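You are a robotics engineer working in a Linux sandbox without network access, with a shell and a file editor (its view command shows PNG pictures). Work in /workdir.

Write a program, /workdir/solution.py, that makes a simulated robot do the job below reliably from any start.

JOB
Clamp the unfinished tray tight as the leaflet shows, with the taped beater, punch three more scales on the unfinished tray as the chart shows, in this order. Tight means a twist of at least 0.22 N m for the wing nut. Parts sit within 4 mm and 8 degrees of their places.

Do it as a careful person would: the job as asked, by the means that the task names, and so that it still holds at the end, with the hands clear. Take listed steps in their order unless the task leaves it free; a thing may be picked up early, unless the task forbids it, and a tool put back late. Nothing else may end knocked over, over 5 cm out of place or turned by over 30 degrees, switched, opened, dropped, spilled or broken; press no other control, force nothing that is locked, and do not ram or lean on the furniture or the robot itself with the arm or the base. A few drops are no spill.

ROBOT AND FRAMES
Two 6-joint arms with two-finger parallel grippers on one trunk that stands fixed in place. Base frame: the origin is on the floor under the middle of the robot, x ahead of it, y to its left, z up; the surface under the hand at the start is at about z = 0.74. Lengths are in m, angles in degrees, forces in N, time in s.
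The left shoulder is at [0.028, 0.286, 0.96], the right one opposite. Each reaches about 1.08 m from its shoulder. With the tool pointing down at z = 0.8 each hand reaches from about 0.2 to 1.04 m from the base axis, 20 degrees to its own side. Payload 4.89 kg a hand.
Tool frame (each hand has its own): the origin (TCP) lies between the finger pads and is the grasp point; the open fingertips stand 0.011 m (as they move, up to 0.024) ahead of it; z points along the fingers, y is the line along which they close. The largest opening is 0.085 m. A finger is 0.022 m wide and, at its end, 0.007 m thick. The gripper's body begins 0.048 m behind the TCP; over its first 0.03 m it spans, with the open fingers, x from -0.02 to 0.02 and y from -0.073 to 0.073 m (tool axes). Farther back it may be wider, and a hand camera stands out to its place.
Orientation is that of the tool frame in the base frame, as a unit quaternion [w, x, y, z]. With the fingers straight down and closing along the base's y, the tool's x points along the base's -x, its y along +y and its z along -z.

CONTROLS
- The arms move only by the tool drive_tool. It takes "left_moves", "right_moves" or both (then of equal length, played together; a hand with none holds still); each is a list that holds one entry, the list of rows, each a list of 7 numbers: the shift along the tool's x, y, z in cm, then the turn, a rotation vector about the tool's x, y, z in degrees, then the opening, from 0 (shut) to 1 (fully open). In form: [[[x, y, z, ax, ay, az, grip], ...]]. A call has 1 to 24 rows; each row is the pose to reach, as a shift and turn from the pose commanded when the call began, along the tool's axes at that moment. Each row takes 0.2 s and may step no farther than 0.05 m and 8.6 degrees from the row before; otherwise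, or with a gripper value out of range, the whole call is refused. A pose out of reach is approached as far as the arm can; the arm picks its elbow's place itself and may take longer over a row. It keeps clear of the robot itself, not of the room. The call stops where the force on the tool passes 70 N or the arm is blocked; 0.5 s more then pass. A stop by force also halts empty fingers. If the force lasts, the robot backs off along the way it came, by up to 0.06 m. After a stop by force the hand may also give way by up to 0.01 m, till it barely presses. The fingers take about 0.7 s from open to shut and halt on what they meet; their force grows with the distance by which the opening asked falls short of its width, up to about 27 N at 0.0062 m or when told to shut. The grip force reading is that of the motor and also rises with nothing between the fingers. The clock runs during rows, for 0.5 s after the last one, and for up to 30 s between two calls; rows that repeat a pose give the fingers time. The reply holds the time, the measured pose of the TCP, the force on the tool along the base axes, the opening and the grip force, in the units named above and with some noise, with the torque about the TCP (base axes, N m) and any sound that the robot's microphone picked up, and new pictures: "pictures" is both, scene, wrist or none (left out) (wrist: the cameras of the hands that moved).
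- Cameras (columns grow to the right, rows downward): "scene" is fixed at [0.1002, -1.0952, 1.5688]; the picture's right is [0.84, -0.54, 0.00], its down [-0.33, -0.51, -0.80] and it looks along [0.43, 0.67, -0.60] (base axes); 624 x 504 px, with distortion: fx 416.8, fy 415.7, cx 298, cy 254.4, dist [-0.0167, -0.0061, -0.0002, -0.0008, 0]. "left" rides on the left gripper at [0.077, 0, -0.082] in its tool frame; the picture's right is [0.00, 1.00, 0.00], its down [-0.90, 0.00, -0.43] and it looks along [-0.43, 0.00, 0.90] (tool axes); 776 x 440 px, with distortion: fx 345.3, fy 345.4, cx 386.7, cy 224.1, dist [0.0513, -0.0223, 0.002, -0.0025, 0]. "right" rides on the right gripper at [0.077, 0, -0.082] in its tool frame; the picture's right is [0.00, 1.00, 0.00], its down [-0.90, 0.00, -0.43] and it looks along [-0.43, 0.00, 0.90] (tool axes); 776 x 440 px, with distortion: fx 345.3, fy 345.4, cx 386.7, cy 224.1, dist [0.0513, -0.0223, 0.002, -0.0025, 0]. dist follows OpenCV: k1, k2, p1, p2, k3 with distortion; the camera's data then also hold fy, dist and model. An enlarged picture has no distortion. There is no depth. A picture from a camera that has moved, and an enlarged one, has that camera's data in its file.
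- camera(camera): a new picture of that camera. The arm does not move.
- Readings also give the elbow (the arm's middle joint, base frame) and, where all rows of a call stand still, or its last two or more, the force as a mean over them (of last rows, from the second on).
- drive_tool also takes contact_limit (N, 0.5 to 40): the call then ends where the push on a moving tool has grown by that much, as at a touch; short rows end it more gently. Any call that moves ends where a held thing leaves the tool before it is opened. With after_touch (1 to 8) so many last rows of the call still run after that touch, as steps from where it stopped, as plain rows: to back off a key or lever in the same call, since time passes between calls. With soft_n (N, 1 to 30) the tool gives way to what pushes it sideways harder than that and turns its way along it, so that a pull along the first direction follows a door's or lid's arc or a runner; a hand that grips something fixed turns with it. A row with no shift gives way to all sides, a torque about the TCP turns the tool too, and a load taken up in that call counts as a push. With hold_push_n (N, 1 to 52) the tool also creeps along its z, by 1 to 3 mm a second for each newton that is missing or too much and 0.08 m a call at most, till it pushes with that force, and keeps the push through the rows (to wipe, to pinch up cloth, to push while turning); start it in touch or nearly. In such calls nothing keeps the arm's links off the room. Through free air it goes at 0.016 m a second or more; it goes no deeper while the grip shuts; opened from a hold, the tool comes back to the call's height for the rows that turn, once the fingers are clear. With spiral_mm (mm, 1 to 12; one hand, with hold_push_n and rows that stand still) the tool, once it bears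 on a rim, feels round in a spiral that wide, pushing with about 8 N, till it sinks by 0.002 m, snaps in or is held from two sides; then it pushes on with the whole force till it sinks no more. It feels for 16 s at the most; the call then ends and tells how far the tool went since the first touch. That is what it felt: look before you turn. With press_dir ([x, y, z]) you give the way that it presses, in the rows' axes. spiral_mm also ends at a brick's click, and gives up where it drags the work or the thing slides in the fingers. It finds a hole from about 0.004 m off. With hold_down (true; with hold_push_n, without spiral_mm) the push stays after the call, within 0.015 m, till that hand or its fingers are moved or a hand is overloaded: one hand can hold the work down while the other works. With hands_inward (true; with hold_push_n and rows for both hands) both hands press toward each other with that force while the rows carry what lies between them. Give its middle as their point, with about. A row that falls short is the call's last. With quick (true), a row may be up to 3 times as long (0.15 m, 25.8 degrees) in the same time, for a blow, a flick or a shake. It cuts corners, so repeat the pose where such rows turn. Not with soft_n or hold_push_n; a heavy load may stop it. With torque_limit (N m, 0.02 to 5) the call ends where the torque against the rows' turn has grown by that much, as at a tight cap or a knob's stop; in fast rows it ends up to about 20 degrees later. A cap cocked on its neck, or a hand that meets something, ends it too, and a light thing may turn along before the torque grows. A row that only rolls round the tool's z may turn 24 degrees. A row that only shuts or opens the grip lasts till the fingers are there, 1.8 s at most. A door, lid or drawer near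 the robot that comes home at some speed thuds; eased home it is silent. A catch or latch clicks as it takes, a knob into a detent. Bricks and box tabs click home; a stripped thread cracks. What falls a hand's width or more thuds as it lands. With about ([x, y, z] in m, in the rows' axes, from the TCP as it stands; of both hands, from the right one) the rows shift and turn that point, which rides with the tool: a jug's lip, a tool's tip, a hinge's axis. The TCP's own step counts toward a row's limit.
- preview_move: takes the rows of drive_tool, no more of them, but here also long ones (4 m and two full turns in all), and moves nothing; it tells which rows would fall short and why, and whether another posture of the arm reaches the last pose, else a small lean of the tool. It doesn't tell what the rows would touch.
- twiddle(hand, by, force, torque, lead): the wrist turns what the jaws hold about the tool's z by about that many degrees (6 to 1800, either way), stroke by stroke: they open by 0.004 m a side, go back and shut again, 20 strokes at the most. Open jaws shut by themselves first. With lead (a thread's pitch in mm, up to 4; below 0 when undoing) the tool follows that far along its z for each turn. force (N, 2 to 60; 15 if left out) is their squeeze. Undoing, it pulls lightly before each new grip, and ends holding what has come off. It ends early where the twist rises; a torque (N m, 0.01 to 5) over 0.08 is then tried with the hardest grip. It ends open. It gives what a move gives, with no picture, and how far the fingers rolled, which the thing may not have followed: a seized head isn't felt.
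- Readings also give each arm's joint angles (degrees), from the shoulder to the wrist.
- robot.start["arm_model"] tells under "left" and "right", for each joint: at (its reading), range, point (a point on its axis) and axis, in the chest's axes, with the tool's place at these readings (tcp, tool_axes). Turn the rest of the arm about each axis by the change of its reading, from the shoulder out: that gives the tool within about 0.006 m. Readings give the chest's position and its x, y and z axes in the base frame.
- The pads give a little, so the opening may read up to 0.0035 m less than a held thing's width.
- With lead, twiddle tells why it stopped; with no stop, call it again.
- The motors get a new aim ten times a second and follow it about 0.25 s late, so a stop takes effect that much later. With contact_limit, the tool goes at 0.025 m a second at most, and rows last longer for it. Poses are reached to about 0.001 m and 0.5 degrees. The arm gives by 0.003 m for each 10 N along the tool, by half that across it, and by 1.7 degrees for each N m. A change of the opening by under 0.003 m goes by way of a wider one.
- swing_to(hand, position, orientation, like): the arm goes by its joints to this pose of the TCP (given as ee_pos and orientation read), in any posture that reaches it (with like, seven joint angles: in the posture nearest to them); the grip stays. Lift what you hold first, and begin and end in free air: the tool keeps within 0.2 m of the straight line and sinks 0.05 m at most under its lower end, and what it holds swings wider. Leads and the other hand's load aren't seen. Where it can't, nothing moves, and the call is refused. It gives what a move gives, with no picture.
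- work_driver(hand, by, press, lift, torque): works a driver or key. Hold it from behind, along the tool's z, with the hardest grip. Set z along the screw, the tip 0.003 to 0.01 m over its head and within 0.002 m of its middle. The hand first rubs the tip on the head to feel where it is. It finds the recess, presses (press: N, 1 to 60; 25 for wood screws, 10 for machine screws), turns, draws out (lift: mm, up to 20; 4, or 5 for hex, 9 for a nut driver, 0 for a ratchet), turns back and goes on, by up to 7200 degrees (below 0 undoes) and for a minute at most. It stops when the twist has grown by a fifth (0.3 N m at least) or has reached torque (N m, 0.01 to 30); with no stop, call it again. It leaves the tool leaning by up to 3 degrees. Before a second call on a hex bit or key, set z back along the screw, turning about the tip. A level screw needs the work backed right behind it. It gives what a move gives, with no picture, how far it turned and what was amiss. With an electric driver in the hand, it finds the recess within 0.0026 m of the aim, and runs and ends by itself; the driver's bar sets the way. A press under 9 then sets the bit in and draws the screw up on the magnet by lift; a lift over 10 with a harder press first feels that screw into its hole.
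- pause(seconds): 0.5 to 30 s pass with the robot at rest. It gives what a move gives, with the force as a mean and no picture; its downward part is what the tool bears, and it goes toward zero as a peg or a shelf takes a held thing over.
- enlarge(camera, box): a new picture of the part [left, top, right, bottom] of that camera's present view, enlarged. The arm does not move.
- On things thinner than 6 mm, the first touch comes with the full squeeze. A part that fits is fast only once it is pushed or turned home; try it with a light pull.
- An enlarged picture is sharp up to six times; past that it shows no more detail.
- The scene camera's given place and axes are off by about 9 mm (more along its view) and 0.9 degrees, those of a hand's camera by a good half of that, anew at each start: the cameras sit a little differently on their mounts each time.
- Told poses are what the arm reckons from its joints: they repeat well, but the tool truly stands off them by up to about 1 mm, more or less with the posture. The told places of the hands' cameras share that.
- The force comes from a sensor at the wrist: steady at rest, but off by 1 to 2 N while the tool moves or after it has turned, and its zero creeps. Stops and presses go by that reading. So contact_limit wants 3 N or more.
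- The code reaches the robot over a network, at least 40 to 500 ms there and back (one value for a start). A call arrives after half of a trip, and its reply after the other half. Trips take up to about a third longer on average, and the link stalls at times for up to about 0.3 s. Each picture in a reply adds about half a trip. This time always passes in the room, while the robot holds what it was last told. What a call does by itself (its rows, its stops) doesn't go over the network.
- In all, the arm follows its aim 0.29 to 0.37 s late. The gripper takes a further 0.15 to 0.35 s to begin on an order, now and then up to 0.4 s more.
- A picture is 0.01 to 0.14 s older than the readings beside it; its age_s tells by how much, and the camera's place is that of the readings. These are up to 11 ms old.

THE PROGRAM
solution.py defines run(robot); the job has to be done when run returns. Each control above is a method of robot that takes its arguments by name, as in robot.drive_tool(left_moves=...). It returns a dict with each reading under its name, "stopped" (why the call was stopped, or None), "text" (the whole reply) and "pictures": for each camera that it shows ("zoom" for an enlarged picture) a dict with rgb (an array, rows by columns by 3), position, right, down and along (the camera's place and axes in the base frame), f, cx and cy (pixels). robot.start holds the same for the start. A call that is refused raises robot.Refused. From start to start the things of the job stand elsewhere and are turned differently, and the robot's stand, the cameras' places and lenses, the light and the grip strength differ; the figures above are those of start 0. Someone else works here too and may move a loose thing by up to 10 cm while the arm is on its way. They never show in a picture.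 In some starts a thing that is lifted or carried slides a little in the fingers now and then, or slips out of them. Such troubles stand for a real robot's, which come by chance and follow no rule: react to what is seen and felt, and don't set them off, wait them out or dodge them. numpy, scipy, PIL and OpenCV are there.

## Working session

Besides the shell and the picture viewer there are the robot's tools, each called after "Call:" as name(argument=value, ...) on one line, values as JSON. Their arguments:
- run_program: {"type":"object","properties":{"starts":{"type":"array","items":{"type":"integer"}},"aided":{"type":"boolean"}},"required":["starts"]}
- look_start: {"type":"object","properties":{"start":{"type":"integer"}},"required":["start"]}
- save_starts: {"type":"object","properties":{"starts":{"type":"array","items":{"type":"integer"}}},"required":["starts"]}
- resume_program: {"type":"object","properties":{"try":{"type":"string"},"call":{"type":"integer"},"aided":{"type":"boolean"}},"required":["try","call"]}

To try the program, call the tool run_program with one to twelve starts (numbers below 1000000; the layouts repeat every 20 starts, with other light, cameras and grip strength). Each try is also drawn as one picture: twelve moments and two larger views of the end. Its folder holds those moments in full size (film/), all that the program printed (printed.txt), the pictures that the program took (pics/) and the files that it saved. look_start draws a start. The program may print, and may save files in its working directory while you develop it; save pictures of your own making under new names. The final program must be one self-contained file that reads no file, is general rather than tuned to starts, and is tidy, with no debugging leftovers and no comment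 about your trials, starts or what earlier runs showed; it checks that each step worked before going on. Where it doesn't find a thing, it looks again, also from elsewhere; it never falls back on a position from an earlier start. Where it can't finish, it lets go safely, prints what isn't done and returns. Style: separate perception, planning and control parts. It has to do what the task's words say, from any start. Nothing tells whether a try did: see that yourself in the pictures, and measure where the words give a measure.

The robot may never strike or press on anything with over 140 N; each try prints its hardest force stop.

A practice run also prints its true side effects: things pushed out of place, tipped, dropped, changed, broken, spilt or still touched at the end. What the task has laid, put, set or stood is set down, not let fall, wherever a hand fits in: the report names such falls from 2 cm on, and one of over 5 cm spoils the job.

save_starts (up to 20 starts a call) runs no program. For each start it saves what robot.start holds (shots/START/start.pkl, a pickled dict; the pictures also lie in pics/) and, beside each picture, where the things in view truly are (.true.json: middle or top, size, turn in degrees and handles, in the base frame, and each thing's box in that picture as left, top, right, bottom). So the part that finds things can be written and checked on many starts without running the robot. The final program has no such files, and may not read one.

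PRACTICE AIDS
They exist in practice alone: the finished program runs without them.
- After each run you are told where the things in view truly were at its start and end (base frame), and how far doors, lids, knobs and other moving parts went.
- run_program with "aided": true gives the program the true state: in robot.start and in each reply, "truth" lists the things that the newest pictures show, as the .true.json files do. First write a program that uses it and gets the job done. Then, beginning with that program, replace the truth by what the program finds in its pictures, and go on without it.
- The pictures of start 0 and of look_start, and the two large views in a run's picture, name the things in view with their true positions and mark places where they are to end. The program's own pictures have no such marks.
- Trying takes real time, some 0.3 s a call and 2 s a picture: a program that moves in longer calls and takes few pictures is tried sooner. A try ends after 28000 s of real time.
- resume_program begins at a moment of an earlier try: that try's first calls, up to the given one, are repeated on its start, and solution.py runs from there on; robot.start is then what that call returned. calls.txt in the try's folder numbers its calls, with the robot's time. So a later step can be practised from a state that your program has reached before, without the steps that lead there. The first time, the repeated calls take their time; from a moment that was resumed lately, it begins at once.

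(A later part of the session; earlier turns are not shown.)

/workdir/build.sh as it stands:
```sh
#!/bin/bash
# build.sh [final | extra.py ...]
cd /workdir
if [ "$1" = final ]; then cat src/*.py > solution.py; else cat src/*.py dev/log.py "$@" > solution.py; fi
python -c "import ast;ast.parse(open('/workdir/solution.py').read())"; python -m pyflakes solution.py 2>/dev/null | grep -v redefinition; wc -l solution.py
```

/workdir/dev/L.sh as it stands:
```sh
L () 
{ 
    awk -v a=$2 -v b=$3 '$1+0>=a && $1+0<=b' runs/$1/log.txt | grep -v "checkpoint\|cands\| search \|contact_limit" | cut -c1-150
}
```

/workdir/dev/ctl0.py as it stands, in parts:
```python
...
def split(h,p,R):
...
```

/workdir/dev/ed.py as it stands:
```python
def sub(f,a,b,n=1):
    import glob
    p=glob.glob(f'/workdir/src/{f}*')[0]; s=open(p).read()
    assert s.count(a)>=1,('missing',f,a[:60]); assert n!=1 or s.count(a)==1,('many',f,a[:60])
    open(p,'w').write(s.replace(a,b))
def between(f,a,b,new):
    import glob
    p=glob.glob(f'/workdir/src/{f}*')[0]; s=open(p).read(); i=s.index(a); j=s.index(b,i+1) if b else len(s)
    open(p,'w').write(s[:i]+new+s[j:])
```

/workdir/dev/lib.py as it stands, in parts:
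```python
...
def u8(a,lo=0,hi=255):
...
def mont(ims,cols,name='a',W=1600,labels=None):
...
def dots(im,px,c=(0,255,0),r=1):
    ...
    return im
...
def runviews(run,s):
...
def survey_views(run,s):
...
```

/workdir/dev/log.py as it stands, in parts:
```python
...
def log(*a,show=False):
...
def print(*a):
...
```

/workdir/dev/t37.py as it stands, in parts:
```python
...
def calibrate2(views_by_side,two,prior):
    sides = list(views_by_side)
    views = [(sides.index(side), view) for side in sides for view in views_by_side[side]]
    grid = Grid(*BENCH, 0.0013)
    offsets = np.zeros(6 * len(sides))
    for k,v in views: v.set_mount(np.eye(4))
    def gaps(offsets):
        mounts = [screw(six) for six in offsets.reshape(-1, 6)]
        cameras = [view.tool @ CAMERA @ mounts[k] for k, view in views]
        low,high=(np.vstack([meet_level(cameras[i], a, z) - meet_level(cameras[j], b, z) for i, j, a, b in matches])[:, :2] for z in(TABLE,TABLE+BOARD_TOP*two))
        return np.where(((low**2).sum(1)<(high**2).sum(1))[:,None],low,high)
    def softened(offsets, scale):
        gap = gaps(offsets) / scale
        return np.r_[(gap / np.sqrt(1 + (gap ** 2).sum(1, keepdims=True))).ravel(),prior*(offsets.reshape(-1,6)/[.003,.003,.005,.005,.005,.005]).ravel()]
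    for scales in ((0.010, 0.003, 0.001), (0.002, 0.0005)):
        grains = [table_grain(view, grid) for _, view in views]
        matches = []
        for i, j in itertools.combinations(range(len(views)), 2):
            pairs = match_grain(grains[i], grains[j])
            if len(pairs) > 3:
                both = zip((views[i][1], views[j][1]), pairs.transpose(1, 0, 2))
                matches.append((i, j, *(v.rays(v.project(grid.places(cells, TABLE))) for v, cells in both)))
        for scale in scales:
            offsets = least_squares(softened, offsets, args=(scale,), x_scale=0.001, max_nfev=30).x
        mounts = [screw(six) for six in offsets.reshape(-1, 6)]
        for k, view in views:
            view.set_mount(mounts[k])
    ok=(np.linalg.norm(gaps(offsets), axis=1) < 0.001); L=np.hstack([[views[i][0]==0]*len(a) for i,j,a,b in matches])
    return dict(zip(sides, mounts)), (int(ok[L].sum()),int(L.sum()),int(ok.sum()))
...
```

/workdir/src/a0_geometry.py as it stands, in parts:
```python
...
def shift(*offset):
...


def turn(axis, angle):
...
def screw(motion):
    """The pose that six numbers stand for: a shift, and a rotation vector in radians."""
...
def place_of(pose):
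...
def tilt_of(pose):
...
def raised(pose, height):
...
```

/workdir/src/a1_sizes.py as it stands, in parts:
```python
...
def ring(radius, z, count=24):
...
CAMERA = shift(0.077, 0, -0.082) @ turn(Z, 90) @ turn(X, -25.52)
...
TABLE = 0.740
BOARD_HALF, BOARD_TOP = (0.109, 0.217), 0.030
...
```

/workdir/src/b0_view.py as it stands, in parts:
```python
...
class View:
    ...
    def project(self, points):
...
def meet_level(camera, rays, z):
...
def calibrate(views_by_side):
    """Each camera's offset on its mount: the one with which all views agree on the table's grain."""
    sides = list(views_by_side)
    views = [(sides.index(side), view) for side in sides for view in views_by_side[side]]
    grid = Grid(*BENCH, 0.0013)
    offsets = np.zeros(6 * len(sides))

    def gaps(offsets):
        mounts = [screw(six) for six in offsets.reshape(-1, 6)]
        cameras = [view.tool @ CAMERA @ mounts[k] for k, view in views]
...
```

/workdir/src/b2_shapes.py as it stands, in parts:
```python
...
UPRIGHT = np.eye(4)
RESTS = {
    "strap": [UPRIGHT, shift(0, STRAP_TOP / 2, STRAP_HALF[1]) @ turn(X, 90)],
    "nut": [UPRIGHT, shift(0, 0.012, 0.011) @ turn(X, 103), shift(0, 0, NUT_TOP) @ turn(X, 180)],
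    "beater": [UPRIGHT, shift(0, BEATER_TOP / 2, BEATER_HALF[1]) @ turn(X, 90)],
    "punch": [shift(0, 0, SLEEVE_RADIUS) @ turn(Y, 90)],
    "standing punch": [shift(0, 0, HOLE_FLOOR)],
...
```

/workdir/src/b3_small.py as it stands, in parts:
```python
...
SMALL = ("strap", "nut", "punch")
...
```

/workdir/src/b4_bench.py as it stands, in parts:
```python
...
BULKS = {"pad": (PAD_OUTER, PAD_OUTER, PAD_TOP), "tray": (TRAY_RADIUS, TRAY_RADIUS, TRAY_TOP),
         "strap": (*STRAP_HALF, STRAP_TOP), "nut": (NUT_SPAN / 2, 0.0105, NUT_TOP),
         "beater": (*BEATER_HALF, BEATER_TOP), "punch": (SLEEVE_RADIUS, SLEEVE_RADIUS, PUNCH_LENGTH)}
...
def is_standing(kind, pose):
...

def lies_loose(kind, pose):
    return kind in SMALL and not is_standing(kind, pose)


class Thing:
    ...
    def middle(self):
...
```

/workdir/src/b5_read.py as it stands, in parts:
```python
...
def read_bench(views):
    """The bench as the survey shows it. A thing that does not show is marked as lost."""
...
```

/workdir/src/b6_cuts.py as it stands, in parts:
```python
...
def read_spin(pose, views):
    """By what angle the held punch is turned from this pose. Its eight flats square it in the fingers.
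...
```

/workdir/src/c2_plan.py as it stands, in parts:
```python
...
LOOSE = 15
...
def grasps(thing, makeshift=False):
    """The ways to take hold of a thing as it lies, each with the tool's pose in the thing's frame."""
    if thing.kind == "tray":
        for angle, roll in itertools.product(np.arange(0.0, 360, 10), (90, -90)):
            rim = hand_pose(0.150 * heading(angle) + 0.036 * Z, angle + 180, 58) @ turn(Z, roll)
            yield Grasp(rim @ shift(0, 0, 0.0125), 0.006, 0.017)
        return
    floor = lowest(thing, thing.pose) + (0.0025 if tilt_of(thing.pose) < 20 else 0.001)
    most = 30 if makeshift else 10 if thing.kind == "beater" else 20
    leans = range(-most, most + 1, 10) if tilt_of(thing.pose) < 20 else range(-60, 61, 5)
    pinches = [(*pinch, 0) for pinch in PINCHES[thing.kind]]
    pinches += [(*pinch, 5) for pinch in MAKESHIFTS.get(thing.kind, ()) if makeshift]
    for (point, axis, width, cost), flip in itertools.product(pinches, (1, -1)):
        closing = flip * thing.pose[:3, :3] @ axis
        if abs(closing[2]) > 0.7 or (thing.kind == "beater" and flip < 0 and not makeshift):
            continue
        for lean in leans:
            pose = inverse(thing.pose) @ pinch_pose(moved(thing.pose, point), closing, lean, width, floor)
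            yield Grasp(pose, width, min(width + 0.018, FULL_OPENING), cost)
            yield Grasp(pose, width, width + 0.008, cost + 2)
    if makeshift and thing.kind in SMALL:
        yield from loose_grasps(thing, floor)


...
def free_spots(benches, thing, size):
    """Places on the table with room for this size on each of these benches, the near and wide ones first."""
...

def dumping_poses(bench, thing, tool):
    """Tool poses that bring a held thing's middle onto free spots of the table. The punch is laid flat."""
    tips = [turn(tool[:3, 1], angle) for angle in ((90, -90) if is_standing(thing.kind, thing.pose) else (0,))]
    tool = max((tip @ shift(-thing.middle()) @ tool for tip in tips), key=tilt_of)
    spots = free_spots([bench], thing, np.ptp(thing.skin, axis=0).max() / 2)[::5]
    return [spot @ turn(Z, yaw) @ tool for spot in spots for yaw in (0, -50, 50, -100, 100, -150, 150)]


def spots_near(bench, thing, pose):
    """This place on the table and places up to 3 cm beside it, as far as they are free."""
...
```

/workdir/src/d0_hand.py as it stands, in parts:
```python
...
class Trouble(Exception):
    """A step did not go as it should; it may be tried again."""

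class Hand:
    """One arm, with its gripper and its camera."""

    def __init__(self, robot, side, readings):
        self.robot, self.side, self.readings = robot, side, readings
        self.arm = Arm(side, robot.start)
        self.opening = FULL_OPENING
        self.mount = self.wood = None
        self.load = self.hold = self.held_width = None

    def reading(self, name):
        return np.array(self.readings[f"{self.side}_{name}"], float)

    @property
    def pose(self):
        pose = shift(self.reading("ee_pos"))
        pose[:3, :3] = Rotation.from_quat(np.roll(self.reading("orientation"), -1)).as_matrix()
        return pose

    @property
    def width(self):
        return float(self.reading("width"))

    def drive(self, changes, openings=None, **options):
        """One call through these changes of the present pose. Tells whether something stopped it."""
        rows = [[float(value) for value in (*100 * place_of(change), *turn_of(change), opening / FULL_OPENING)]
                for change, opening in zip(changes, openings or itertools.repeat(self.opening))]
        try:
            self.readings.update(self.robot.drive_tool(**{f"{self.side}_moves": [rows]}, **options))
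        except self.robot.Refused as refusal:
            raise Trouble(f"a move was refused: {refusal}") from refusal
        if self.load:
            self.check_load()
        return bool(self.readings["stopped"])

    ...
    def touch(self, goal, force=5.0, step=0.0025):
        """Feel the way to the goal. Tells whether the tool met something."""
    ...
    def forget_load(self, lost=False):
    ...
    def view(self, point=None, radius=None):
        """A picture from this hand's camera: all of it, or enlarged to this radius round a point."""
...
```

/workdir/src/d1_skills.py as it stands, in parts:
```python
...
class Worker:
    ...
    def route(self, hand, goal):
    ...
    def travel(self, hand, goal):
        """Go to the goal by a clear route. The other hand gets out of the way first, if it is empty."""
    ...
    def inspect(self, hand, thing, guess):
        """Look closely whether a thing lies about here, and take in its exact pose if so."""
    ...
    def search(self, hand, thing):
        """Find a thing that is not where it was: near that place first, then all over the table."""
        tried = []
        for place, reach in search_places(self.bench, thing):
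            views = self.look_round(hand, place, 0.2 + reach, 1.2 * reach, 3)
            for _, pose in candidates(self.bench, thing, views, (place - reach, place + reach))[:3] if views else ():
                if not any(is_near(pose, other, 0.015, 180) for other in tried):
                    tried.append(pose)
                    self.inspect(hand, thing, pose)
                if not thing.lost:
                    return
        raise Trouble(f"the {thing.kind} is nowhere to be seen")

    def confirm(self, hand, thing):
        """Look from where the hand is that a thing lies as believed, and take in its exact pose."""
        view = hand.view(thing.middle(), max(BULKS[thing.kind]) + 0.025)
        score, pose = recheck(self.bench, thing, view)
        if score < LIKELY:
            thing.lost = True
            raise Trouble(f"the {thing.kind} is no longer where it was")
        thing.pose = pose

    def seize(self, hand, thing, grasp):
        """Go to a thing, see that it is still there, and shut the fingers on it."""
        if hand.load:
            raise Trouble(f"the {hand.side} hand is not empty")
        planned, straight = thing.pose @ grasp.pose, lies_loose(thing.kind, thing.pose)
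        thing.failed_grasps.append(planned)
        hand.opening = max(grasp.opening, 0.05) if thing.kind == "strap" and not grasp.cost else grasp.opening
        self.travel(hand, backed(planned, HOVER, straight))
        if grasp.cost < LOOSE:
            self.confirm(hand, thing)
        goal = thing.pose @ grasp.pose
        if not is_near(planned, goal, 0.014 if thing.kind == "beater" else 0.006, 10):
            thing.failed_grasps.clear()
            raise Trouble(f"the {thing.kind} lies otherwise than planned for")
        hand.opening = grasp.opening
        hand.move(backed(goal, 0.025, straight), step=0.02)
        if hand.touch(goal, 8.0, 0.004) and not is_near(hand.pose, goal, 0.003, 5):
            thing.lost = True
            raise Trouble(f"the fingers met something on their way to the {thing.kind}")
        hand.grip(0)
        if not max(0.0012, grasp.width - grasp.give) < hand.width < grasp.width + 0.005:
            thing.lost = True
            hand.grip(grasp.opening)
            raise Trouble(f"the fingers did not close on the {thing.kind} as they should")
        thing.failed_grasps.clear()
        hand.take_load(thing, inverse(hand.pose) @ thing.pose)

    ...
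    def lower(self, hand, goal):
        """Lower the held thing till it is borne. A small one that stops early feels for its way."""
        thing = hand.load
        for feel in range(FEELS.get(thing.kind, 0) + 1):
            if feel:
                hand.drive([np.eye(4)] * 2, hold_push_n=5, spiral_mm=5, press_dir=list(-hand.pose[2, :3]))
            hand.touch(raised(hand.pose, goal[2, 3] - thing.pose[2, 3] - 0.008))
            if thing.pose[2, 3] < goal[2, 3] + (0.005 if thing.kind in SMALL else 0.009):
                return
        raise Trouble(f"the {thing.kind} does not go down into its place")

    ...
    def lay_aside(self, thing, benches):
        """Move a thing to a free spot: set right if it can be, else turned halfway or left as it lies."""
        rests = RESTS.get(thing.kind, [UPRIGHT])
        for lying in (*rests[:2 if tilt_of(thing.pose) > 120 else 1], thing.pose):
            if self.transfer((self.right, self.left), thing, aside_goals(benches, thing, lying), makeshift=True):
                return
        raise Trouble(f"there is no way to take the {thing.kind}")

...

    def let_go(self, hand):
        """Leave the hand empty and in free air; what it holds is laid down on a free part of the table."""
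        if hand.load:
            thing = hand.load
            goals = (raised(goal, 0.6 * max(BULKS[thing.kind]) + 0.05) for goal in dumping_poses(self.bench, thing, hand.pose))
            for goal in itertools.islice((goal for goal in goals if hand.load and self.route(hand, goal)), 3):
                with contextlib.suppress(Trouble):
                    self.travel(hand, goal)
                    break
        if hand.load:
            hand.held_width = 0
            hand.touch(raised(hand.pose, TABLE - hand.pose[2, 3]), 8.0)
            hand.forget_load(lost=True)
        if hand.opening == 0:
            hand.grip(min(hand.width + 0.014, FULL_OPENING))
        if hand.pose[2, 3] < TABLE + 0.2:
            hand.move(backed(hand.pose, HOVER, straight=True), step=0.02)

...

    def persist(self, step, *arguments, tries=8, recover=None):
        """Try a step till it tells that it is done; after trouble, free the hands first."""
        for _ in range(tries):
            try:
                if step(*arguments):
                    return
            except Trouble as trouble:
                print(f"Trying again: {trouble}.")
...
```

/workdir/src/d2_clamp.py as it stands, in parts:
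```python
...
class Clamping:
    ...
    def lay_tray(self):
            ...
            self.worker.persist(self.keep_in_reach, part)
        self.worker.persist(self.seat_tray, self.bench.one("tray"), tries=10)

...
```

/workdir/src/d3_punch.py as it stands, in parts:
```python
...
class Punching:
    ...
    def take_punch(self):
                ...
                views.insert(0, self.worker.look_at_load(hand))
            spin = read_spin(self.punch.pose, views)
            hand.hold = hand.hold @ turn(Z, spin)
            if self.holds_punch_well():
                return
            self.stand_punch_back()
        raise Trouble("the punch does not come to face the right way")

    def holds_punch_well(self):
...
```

```bash
cd /workdir/dev; cat > e3.py <<'EOF'
from ed import *
sub('b0','''the one with which all views agree on the table's grain."""''','''the one with which all views agree on the wood's grain."""''')
between('b0','''    def gaps(offsets):''','''    for scales in''','''    def gaps(offsets):
        """How far apart two views put each spot: on the table or on the board, whichever suits it better."""
        mounts = [screw(six) for six in offsets.reshape(-1, 6)]
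        cameras = [view.tool @ CAMERA @ mounts[k] for k, view in views]
        low, high = (np.vstack([meet_level(cameras[i], a, z) - meet_level(cameras[j], b, z)
                                for i, j, a, b in matches])[:, :2] for z in (TABLE, TABLE + BOARD_TOP))
        return np.where((low ** 2 - high ** 2).sum(1, keepdims=True) < 0, low, high)

    def softened(offsets, scale):
        gap = gaps(offsets) / scale
        unlikeliness = offsets.reshape(-1, 6) / [0.003, 0.003, 0.005, 0.005, 0.005, 0.005]
        return np.r_[(gap / np.sqrt(1 + (gap ** 2).sum(1, keepdims=True))).ravel(), unlikeliness.ravel()]

''')
EOF
python e3.py; cd ..; . dev/L.sh; grep -n "Trying" runs/047_start69/log.txt | cut -c1-110; grep -n "Trying" runs/047_start72/log.txt | cut -c1-110
```

```text
8: 109.7 Trying again: the pad slipped out of the fingers.
21: 169.9 Trying again: the nut is no longer where it was.
48: 356.3 Trying again: slipped*.
58: 434.6 Trying again: the strap slipped out of the fingers.
75: 546.7 Trying again: slipped*.
99: 684.8 Trying again: slipped*.
116: 775.2 Trying again: slipped*.
208:1161.5 Trying again: the punch does not come to face the right way.
268:1336.2 Trying again: the punch does not come to face the right way.
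297:1510.5 Trying again: the punch does not go down into its place.
326:1704.1 Trying again: the punch does not go down into its place.
398:1982.2 Trying again: the punch does not come to face the right way.
432:2117.7 Trying again: the punch does not go down into its place.
497:2303.6 Trying again: the punch does not come to face the right way.
50: 358.2 Trying again: slipped*.
70: 489.5 Trying again: the strap has turned in the fingers.
100: 709.9 Trying again: slipped*.
116: 838.2 Trying again: slipped*.
126: 955.6 Trying again: the fingers did not close on the nut as they should.
133:1012.0 Trying again: the nut is no longer where it was.
141:1085.3 Trying again: the fingers did not close on the nut as they should.
151:1207.1 Trying again: the fingers did not close on the nut as they should.
158:1260.4 Trying again: the nut is no longer where it was.
174:1382.7 Trying again: the fingers did not close on the nut as they should.
199:1538.4 Trying again: the punch is no longer where it was.
218:1645.2 Trying again: the punch does not go down into its place.
251:1883.1 Trying again: the punch does not go down into its place.
301:2173.7 Trying again: the punch does not go down into its place.
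360:2506.1 Trying again: the punch does not go down into its place.
```

```bash
cd /workdir; . dev/L.sh; L 047_start69 1430 1600 | cut -c1-135; echo; sed -n 60,84p runs/047_start72/log.txt | cut -c1-150
```

```text
1434.5  confirm 613 punch 0.69 (624.2,-73.4,806.4 y-14.6 t93.4) err[-4.2  2.7  2.5] yaw-90.6 tilt 93.4/90 
1438.8   touch False left [ 0.  -0.2  0.2] F [0.1 0.  0. ]
1440.1 take 616 punch (554.6,-55.5,823.1 y165.6 t145.0) w 0.0124 cost 0 
1451.8  load 621 punch slid [0. 0. 0.] 0.0 err[-1.1  1.8  4.5] yaw44.5 tilt 0.3/3
1454.9   touch True left [-0.2  0.  49.9] F [-0.1 -0.2  0. ]
1473.4   touch True left [ 0.1 -0.1 47.8] F [0.6 0.4 1.5]
1492.1   touch True left [ 0.5 -0.4 46.1] F [ 2.2 -0.4  1.7]
1510.5   touch True left [-0.4 -0.8 42.5] F [0.1 0.5 1.8]
1510.5 put 629 (739.8,30.0,748.0 y-90.5 t0.0) !the punch does not go down into its place
1510.5 Trying again: the punch does not go down into its place.
1530.9   touch True left [-0.7 -0.5 42.8] F [-0.1  0.8  1.3]
1550.8  inspect 643 punch 0.00 LOST err[ 1.1 -1.9 15.4] yaw85.5 tilt 89.0/90 
1579.0  inspect 656 punch 0.81 (834.6,-274.5,746.6 y162.3 t90.0) err[ 0.9 -0.9  0.6] yaw90.3 tilt 90.0/90 
1596.8  confirm 658 punch 0.87 (836.2,-275.0,746.6 y162.9 t90.0) err[ 2.3 -1.9  0.6] yaw90.9 tilt 90.0/90 

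 454.8   touch True left [ 0.5 -0.3  9.9] F [ 0.   0.6 -0.4]
 458.6  confirm 154 strap 0.98 (639.7,-379.6,740.0 y-90.2 t0.0) err[-0.3  0.4  0. ] yaw-0.2 tilt 0.0/180 
 458.6 put 154 (640.0,-380.0,740.0 y-90.0 t0.0) 
 465.8  confirm 156 strap 0.98 (639.0,-379.5,740.0 y-90.2 t0.0) err[-1.   0.5  0. ] yaw-0.2 tilt 0.0/180 
 471.5   touch False left [-0.7 -0.2 -0.2] F [ 0.6 -0.8  0.3]
 473.4 take 159 strap (638.5,-379.7,766.5 y-90.2 t179.8) w 0.0241 cost 0 
 482.4  load 163 strap slid [-0.7  0.2  7.5] 0.1 err[ 0.2  0.4 -1.4] yaw-0.2 tilt 0.2/180
 484.8    call 165 ['contact_limit'] stopped in row 19 (right hand): the force on the tool changed by as much as was asked; the commanded pose now  
 489.5   touch !the strap has turned in the fingers left [ 3.  -0.2 10.7] F [ 2.9 -1.8 -1.9]
 489.5 put 165 (554.9,98.6,827.0 y-90.1 t0.0) !the strap has turned in the fingers
 489.5 Trying again: the strap has turned in the fingers.
 489.5    call 166 [] stopped in row 4 (right hand): the force on the tool passed its limit at 70 N (the readings are from after the 
 491.2    call 167 [] stopped in row 4 (right hand): the force on the tool passed its limit at 70 N (the readings are from after the 
 493.1    call 168 [] stopped in row 4 (right hand): the force on the tool passed its limit at 71 N (the readings are from after the 
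 494.9    call 169 ['contact_limit'] stopped in row 5 (right hand): the force on the tool changed by as much as was asked; the commanded pose now l 
 496.7   touch True left [  0.    0.  128.3] F [2.5 1.9 0.3]
 513.7  cands 176 0.62(646.0,221.4,759.5 y30.0 t61.2) 0.61(574.9,175.4,757.2 y36.2 t63.2) 0.61(636.7,-38.6,816.9 y112.5 t59.2)
 513.7 == checkpoint search176 176
 563.1  inspect 183 strap 0.42 LOST err[ 1.2 -1.1  8.3] yaw1.5 tilt 0.6/180 
 584.7  inspect 190 strap 0.36 LOST err[ 1.2 -1.1  8.3] yaw1.5 tilt 0.6/180 
 608.1  inspect 197 strap 0.43 LOST err[ 1.2 -1.1  8.3] yaw1.5 tilt 0.6/180 
 620.9  cands 200 0.71(570.5,103.3,852.4 y-84.6 t87.9) 0.66(565.3,0.4,789.3 y-95.0 t31.7) 0.64(708.9,208.2,783.8 y-145.3 t68.9)
 620.9 == checkpoint search200 200
 639.6  inspect 206 strap 0.69 (553.9,97.9,826.7 y87.5 t1.1) err[-0.  -1.   0.7] yaw-0.5 tilt 1.1/180 
 639.6 search 206 strap (553.9,97.9,826.7 y87.5 t1.1) err[-0.  -1.   0.7] yaw-0.5 tilt 1.1/180 
```

```bash
cd /workdir; python - <<'EOF'
import glob,re
for d in sorted(glob.glob('runs/04[57]_start*/log.txt')):
    buf=[]
    for l in open(d):
        if re.search(r' take \d+ punch',l): buf=[re.search(r't[\d.]+\) w \S+ cost \d+',l).group(0)]
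        elif ' load ' in l and 'punch' in l: buf=buf[:1]+[re.sub(r'\s+',' ',l.split('slid')[1].strip())]
        elif ' touch ' in l and buf: buf.append(l.split('left')[1].split(']')[0].split()[-1])
        elif re.search(r' put \d+ \([^)]*,748.0',l) and not buf[0].startswith('t125.'): print(d[5:16],*buf,l.split(')')[-1].strip()[:20])
EOF
```

```text
045_start40 t124.8) w 0.0125 cost 0 [-1.5 -0. -1.1] 0.0 err[-0.5 2. 1.7] yaw0.5 tilt 0.1/1 47.7 9.8 
045_start41 t124.9) w 0.0124 cost 0 [-0.5 -0. -0.4] 0.0 err[ 0.1 0.5 -0.5] yaw0.5 tilt 0.1/1 45.7 7.7 
045_start45 t124.8) w 0.0123 cost 0 [-0.7 -0. -0.6] 0.0 err[-0.4 0. 0.5] yaw0.6 tilt 0.2/1 45.9 8.1 
045_start46 t124.5) w 0.0122 cost 0 [-0.4 0. -0.3] 0.0 err[-0.5 1.6 1.4] yaw-0.2 tilt 0.3/2 46.9 8.8 
045_start46 t119.7) w 0.0122 cost 0 !the punch slipped o
045_start46 t135.2) w 0.0122 cost 0 
045_start47 t129.9) w 0.0124 cost 0 [-1.3 0. -1.5] 0.0 err[ 0.1 0. -0.2] yaw-180.0 tilt 0.2/0 7.2 
045_start47 t179.8) w 0.0124 cost 0 [ 7. -0. -0.] 0.0 err[1.2 1.3 3.2] yaw179.7 tilt 0.2/2 24.8 11.2 
045_start47 t124.8) w 0.0124 cost 0 [ 2.1 -0. 1.5] 0.0 err[-1.1 1.1 -2.3] yaw-0.2 tilt 0.3/3 42.9 5. 
045_start53 t124.9) w 0.0124 cost 0 [-2.3 -0. -1.9] 0.0 err[-0.1 -0.2 3. ] yaw-0.4 tilt 0.1/2 48.9 25.3 10.9 
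045_start53 t150.3) w 0.0124 cost 0 [-1.6 -0. -0.9] 0.0 err[ 0.5 -1. 3.5] yaw-90.4 tilt 0.4/0 10.7 
045_start53 t159.9) w 0.0124 cost 0 [0. 0. 0.] 0.0 no truth !the punch is not he
045_start53 t160.0) w 0.0124 cost 0 [0. 0. 0.] 0.0 no truth !the punch is not he
047_start60 t145.4) w 0.0125 cost 0 [0. 0. 0.] 0.0 err[0. 0.3 0.3] yaw179.9 tilt 0.1/1 8.5 
047_start60 t164.9) w 0.0125 cost 0 [0. 0. 0.] 0.0 err[0.2 0. 2. ] yaw179.7 tilt 0.2/1 10.2 
047_start69 t124.8) w 0.0124 cost 0 [ 0. -0. 0.] 0.0 err[ 3.1 -4.6 -0.9] yaw10.7 tilt 0.2/4 44.9 21.1 6.3 
047_start69 t124.6) w 0.0124 cost 0 [-0.1 0. -0.1] 0.0 err[ 0.5 -0.7 0. ] yaw44.4 tilt 0.3/3 8.4 
047_start69 t124.6) w 0.0124 cost 0 [-0.1 -0. -0.1] 0.0 err[ 0.6 -1.7 0.3] yaw44.7 tilt 0.0/1 8.1 
047_start69 t124.8) w 0.0124 cost 0 [-0.1 0. -0.1] 0.0 err[ 0.8 -2.1 0.9] yaw-0.3 tilt 0.4/0 8.2 
047_start69 t145.0) w 0.0124 cost 0 [0. 0. 0.] 0.0 err[-1.1 1.8 4.5] yaw44.5 tilt 0.3/3 49.9 47.8 46.1 42.5 !the punch does not 
047_start69 t135.2) w 0.0124 cost 0 [-2.1 -0. -2.1] 0.0 err[-1.7 -2.7 1.5] yaw44.6 tilt 0.3/4 47.7 44.9 42.8 41.2 !the punch does not 
047_start69 t139.8) w 0.0124 cost 0 [0. 0. 0.] 0.0 err[-0.8 -0.7 -0.1] yaw44.3 tilt 0.1/1 7.4 
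047_start69 t124.8) w 0.0124 cost 0 [-0.1 0. -0.1] 0.0 err[ 1.5 -1.1 0.7] yaw44.1 tilt 0.3/2 33.9 33.3 32.5 32.1 !the punch does not 
047_start69 t124.8) w 0.0124 cost 0 [20.2 -0.1 14. ] 0.0 err[ 1.9 -2.6 -0.7] yaw44.1 tilt 0.2/1 21.5 7.1 
047_start69 t124.5) w 0.0124 cost 0 [-0.1 -0. -0.1] 0.0 err[ 0.2 -1.3 0.7] yaw-0.9 tilt 0.2/2 8.1 
047_start69 t160.0) w 0.0124 cost 0 [0. 0. 0.] 0.0 err[-0.6 -0.5 -0.4] yaw-0.4 tilt 0.3/1 45.4 7.4 
047_start70 t135.2) w 0.0129 cost 0 [-1.2 -0. -1. ] 0.0 err[-0.7 0.7 1.1] yaw180.0 tilt 0.3/4 46.6 21. 6.3 
047_start70 t165.3) w 0.0122 cost 2 [0. 0. 0.] 0.0 err[ 0.4 -0.3 -2. ] yaw-134.9 tilt 0.1/0 5.8 
047_start72 t139.8) w 0.0126 cost 0 [0. 0. 0.] 0.0 err[-0.3 -0.6 0.8] yaw45.1 tilt 0.2/1 9.3 !the punch is no lon
047_start72 t150.3) w 0.0126 cost 0 [-1.1 -0. -0.6] 0.0 err[0.3 0.2 7.7] yaw-179.7 tilt 0.3/1 53.2 28.9 14.7 14.3 !the punch does not 
047_start72 t129.9) w 0.0104 cost 0 [-1.9 0. -2.2] 0.0 err[-1.9 -1.6 1.2] yaw-178.8 tilt 0.5/4 47.4 23.1 9.9 
047_start72 t124.5) w 0.0126 cost 0 [-0.1 -0. -0.1] 0.0 err[-0.7 1.2 8.5] yaw45.3 tilt 0.1/0 15.6 15.8 16. 15.7 !the punch does not 
047_start72 t124.5) w 0.0126 cost 0 [-0. 0. -0.] 0.0 err[-0.3 1.2 8.2] yaw44.6 tilt 0.2/2 15.6 15.8 15.8 15.7 !the punch does not 
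047_start72 t130.4) w 0.0111 cost 0 [-1.6 -0. -1.9] 0.0 err[-2.4 -0.7 1.8] yaw176.2 tilt 0.2/3 22.8 10. 
047_start73 t150.3) w 0.0125 cost 0 [ 0.4 -0. 0.2] 0.0 err[-0.4 -0. -0.5] yaw-179.2 tilt 0.1/1 7.4 
047_start73 t145.0) w 0.0125 cost 0 [0. 0. 0.] 0.0 err[-0.2 -0.9 0.8] yaw-44.9 tilt 0.3/0 8.2 
```

```bash
cd /workdir; for d in runs/04[57]_start*; do echo -n "${d:5} "; grep -m1 "confirm.*punch" $d/log.txt | cut -c22-130; done | grep punch; cat > dev/t38.py <<'EOF'
from lib import *
ims=[];L=[]
for run,s in((45,40),(45,41),(47,69),(47,70),(47,73)):
    V=runviews(run,s); import re
    lines=open(f'/workdir/runs/{run:03d}_start{s}/log.txt').read().split('\n'); n=None; c=0
    for l in lines:
        if ' load ' in l and 'punch' in l: n=int(l.split('load')[1].split()[0])
        if re.search(r' put \d+ \([^)]*,748.0',l) and n in V:
            v=V[n]
            if abs(tilt_of(v.tool)-125)<1 and s>45: continue
            p=[p for k,p in v.things if k=='punch'][0]; g=np.array([float(x) for x in l.split('(')[1].split(' y')[0].split(',')])/1000
            im=u8(v.rgb); dots(im,v.project(g+ring(.0075,.037,16)),r=1); ims.append(im); L.append(f'{s}.{n} {tilt_of(v.tool):.0f} {tilt_of(v.pose):.0f}')
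mont(ims[:12],4,labels=L,W=1600)
EOF
cd dev; python t38.py
```

```text
(no output)
```

View /workdir/view/a.png

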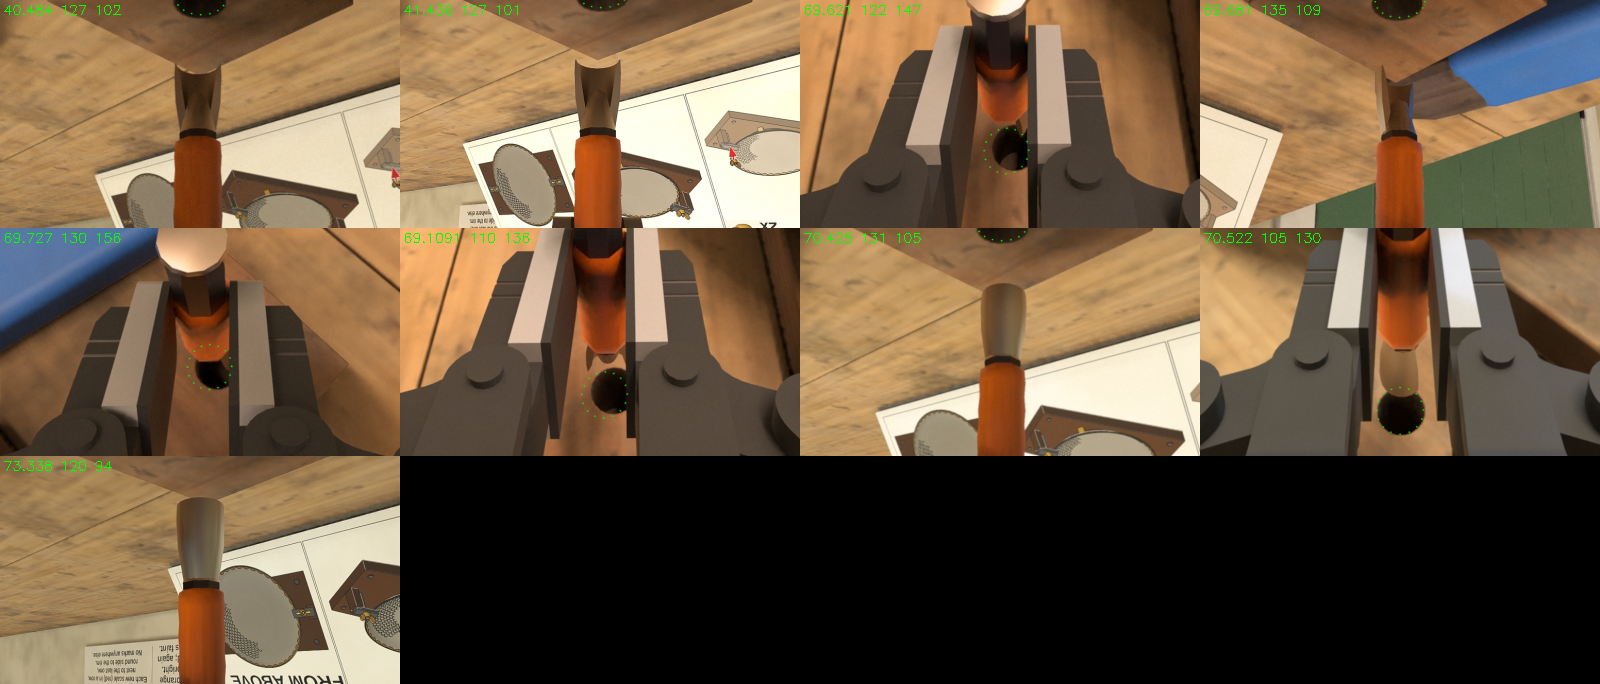

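```bash
cd /workdir/dev; cat > t39.py <<'EOF'
from lib import *
def one(d):
    run,s=int(d[-11:-8]),int(d[-2:]); sv,st,V=survey_views(run,s); t0=time.process_time()
    m,ag=calibrate({k:[x for x in sv if x.side==k] for k in('left','right')}); t1=time.process_time(); b=read_bench(sv); T=[t for v in sv for t in v.truth]; o=[d[-2:],f'{t1-t0:.0f}s']
    old=list(st.values())[0]['bench']['block']
    for th in b.things:
        c=[t for t in T if th.kind in t['name']]; t=min(c,key=lambda t:np.linalg.norm(t['centre']-th.middle())); e=(th.middle()-t['centre'])*1000
        o.append(f"{e[:2].round(1)} old {((place_of(old)-t['centre'])*1000)[:2].round(1)} tilt {t['tilt']}" if th.kind=='punch' else f"{th.kind[0]}{'LOST' if th.lost else round(np.hypot(*e[:2]),1)}")
    return o
if __name__=='__main__':
    import multiprocessing as mp
    with mp.Pool(2) as P:
        for o in P.map(one,sorted(glob.glob('/workdir/runs/04[57]_start*')),1): print(*o)
EOF
OMP_NUM_THREADS=1 python t39.py
```

```text
40 9s [1.7 0.7] old [1.7 0.6] tilt 2 t0.4 p0.9 b0.6 s0.7 s0.4 n1.1 n0.2
41 9s [ 1.1 -0.4] old [ 1.1 -0.3] tilt 2 t0.9 p0.8 b1.9 s0.5 s0.7 n0.6 n0.3
42 5s [1.3 0.5] old [1.5 0.4] tilt 2 t0.5 p0.5 b1.1 s1.0 s0.8 n0.5 n0.2
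43 8s [1.3 0.5] old [1.3 0.5] tilt 2 t0.3 p1.3 b0.4 s0.9 s0.1 n0.3 n0.2
44 8s [0.6 0.4] old [0.6 0.5] tilt 2 t0.9 p1.2 b0.5 s0.8 s0.6 n1.1 n1.2
45 7s [ 0.7 -0.1] old [ 0.7 -0.2] tilt 2 t0.7 p0.6 b0.7 s0.2 s0.6 n0.6 n1.1
46 8s [ 0.9 -0.7] old [ 1.  -0.7] tilt 2 t0.9 p0.6 b1.0 s0.5 s1.3 n0.5 n1.3
47 8s [0.5 0.5] old [0.4 0.6] tilt 2 t0.5 p0.7 b0.2 s0.4 s0.6 n0.3 n0.5
49 5s [-0.1  0.9] old [0.  0.5] tilt 2 t0.8 p1.1 b3.2 s0.7 s0.4 n0.6 n0.7
50 5s [0.8 0.6] old [0.9 0.5] tilt 2 t0.7 p0.4 b3.5 s0.3 s0.2 n0.2 n1.3
52 7s [0.8 0.1] old [0.7 0.1] tilt 2 t0.6 p0.3 b0.3 s0.4 s0.1 n0.7 n0.5
53 8s [ 0.2 -0.5] old [ 0.1 -0.7] tilt 2 t1.7 p2.1 b2.9 s1.1 s0.3 n1.4 n2.8
60 9s [0.9 0.7] old [0.9 0.7] tilt 2 t0.3 p0.8 b0.7 s0.6 s0.2 n0.8 n0.3
66 5s [0.6 0.6] old [0.7 0.6] tilt 2 t0.4 p0.6 bLOST s0.7 s0.9 n0.7 n1.7
67 6s [1.2 1. ] old [1.2 0.7] tilt 2 t1.1 p1.7 b1.4 s0.7 s2.0 n1.2 n2.0
69 8s [ 1.5 -0.2] old [ 0.8 -0. ] tilt 2 t1.1 p1.4 b1.9 s0.6 s1.0 n0.8 n1.3
70 8s [1.2 0.1] old [1.2 0.1] tilt 2 t0.4 p0.5 b1.4 s1.0 s0.9 n0.8 n1.1
71 7s [ 0.1 -1.5] old [ 0.  -1.4] tilt 2 t1.2 p1.9 b2.9 s1.9 s1.1 n1.4 n0.7
72 7s [ 0.1 -0.1] old [0.2 0.2] tilt 2 t1.9 p1.0 b2.3 s0.9 s0.9 n0.7 n0.9
73 8s [0.6 0.3] old [0.6 0.3] tilt 2 t0.4 p0.8 b2.0 s0.5 s0.8 n0.4 n1.7
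```

```bash
cd /workdir/dev; cat > e4.py <<'EOF'
from ed import *
sub('d0','''class Hand:''','''class DeadEnd(Trouble):
    """Trouble that is worth only one more try."""


class Hand:''')
sub('d0','''    def drive(self''','''    @property
    def looks_down(self):
        return tilt_of(self.pose @ CAMERA) > 130

    def drive(self''')
sub('d1','raise Trouble(f"the {thing.kind} is nowhere to be seen")','raise DeadEnd(f"the {thing.kind} is nowhere to be seen")')
sub('d1','''        if grasp.cost < LOOSE:
            self.confirm(hand, thing)''','''        if not straight or (hand.looks_down and grasp.cost < LOOSE):
            self.confirm(hand, thing)''')
sub('d1','(0.005 if thing.kind in SMALL else 0.009)','(0.005 if thing.kind in ("strap", "nut") else 0.009)')
sub('d1','''        if thing.kind == "tray":
            self.inspect(hand, thing, goal)''','''        if thing.kind == "tray" or (lies_loose(thing.kind, goal) and not hand.looks_down):
            self.inspect(hand, thing, goal)''')
sub('d1','''        raise Trouble(f"there is no way to take the {thing.kind}")''','''        thing.lost = True
        raise DeadEnd(f"there is no way to take the {thing.kind}")''')
between('d1','    def let_go','        if hand.opening == 0','''    def lay_down(self, hand):
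        """Set the held thing down on a free part of the table, or where it is if it does not come away."""
        thing, hand.held_width = hand.load, 0
        with contextlib.suppress(Trouble):
            if not hand.touch(raised(hand.pose, 0.02), 20.0):
                height = 0.6 * max(BULKS[thing.kind]) + 0.05
                goals = (raised(goal, height) for goal in dumping_poses(self.bench, thing, hand.pose))
                self.travel(hand, next((goal for goal in goals if self.route(hand, goal)), hand.pose))
        if hand.load:
            hand.touch(raised(hand.pose, TABLE - hand.pose[2, 3]), 8.0)
            hand.forget_load(lost=True)

    def let_go(self, hand):
        """Leave the hand empty and in free air."""
        if hand.load:
            with contextlib.suppress(Trouble):
                self.lay_down(hand)
''')
between('d1','    def persist',None,'''    def persist(self, step, *arguments, tries=14, recover=None):
        """Try a step till it tells that it is done; after trouble, free the hands first."""
        dead_ends = 0
        for _ in range(tries):
            try:
                if step(*arguments):
                    return
            except Trouble as trouble:
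                dead_ends += isinstance(trouble, DeadEnd)
                if dead_ends > 1:
                    raise
                print(f"Trying again: {trouble}.")
                (recover or self.free_hands)()
        raise Trouble("it did not work in several tries")


''')
sub('d2','self.bench.one("tray"), tries=10)','self.bench.one("tray"))')
sub('d3','''            spin = read_spin(self.punch.pose, views)
            hand.hold = hand.hold @ turn(Z, spin)
''','''            if self.holds_punch_well():
                hand.hold = hand.hold @ turn(Z, read_spin(self.punch.pose, views))
''')
EOF
python e4.py; OMP_NUM_THREADS=1 python t27.py nut 30; cd ..; ./build.sh
```

```text
Counter({'HOME R': 10, 'aside R15 HOME R': 8, 'aside R5 HOME R': 3, 'aside R0 HOME R': 3, 'aside R0 aside R0 aside R0 aside R0': 1, 'aside R7 HOME R': 1, 'STUCK': 1, 'aside R15 aside R0 HOME R': 1, 'aside R5 aside R0 aside R0 aside R0': 1, 'aside L15 HOME R': 1})
nut 13 4 [0.225 0.006] 0.74 180 29 ['aside R0', 'aside R0', 'aside R0', 'aside R0'] 248
nut 0 12 [-0.036 -0.135] 0.77 103 41 ['STUCK'] 2
nut 2 19 [-0.053  0.208] 0.77 180 157 ['aside R5', 'aside R0', 'aside R0', 'aside R0'] 251
2572 solution.py
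```

```bash
cd /workdir/dev; python - <<'EOF'
import pickle,collections
D=pickle.load(open('drops46.pkl','rb'))
c=collections.defaultdict(list)
for d in (D.values() if isinstance(D,dict) else D):
    t=d['state']['truth']
    if t: c[t['name']].append(t['tilt'])
for k in c: print(k,sorted(c[k]))
EOF
grep -h "inspect.*nut" ../runs/04[57]*/log.txt | grep -v LOST | sed 's/.*\///' | sort | uniq -c
```

```text
clamp strap [0, 0, 0, 0, 0, 0, 0, 0, 0, 0, 0, 0, 1, 3, 4, 6, 10, 28, 30, 90, 180, 180]
wing nut [0, 0, 0, 0, 0, 0, 0, 0, 0, 0, 4, 11, 11, 11, 103, 103, 103, 103, 103, 103, 113, 180]
orange punch [2, 51, 72, 81, 89, 89, 90, 90, 90, 90, 99]
      9 0 
      1 1 
     21 103 
      1 79 
```

```bash
cd /workdir/dev; cat > e5.py <<'EOF'
from ed import *
sub('b4','''def lies_loose''','''def is_upside_down(kind, pose):
    return kind == "nut" and tilt_of(pose) > 150


def lies_loose''')
between('c2','def dumping_poses','    spots = free_spots([bench]','''def dumping_poses(bench, thing, tool):
    """Tool poses that bring a held thing's middle onto free spots of the table.

    The punch is laid flat, and a nut that stood on its wings is tipped so that it rolls onto its side.
    """
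    angle = 90 * is_standing(thing.kind, thing.pose) + 30 * is_upside_down(thing.kind, thing.pose)
    axis = thing.pose[:3, 0] if thing.kind == "nut" else tool[:3, 1]
    tool = max((turn(axis, way * angle) @ shift(-thing.middle()) @ tool for way in (1, -1)), key=tilt_of)
''')
sub('d1','''                if grasp.cost < LOOSE:
                    self.put''','''                if grasp.cost < LOOSE and not is_upside_down(thing.kind, goal):
                    self.put''')
sub('d1','''        """Move a thing to a free spot: set right if it can be, else turned halfway or left as it lies."""
        rests = RESTS.get(thing.kind, [UPRIGHT])
        for lying in (*rests[:2 if tilt_of(thing.pose) > 120 else 1], thing.pose):
''','''        """Move a thing to a free spot: set right if it can be, else left as it lies."""
        right_way = RESTS.get(thing.kind, [UPRIGHT])[0]
        for lying in (right_way, thing.pose)[is_upside_down(thing.kind, thing.pose):]:
''')
EOF
python e5.py; cd ..; ./build.sh
```

```text
2580 solution.py
```

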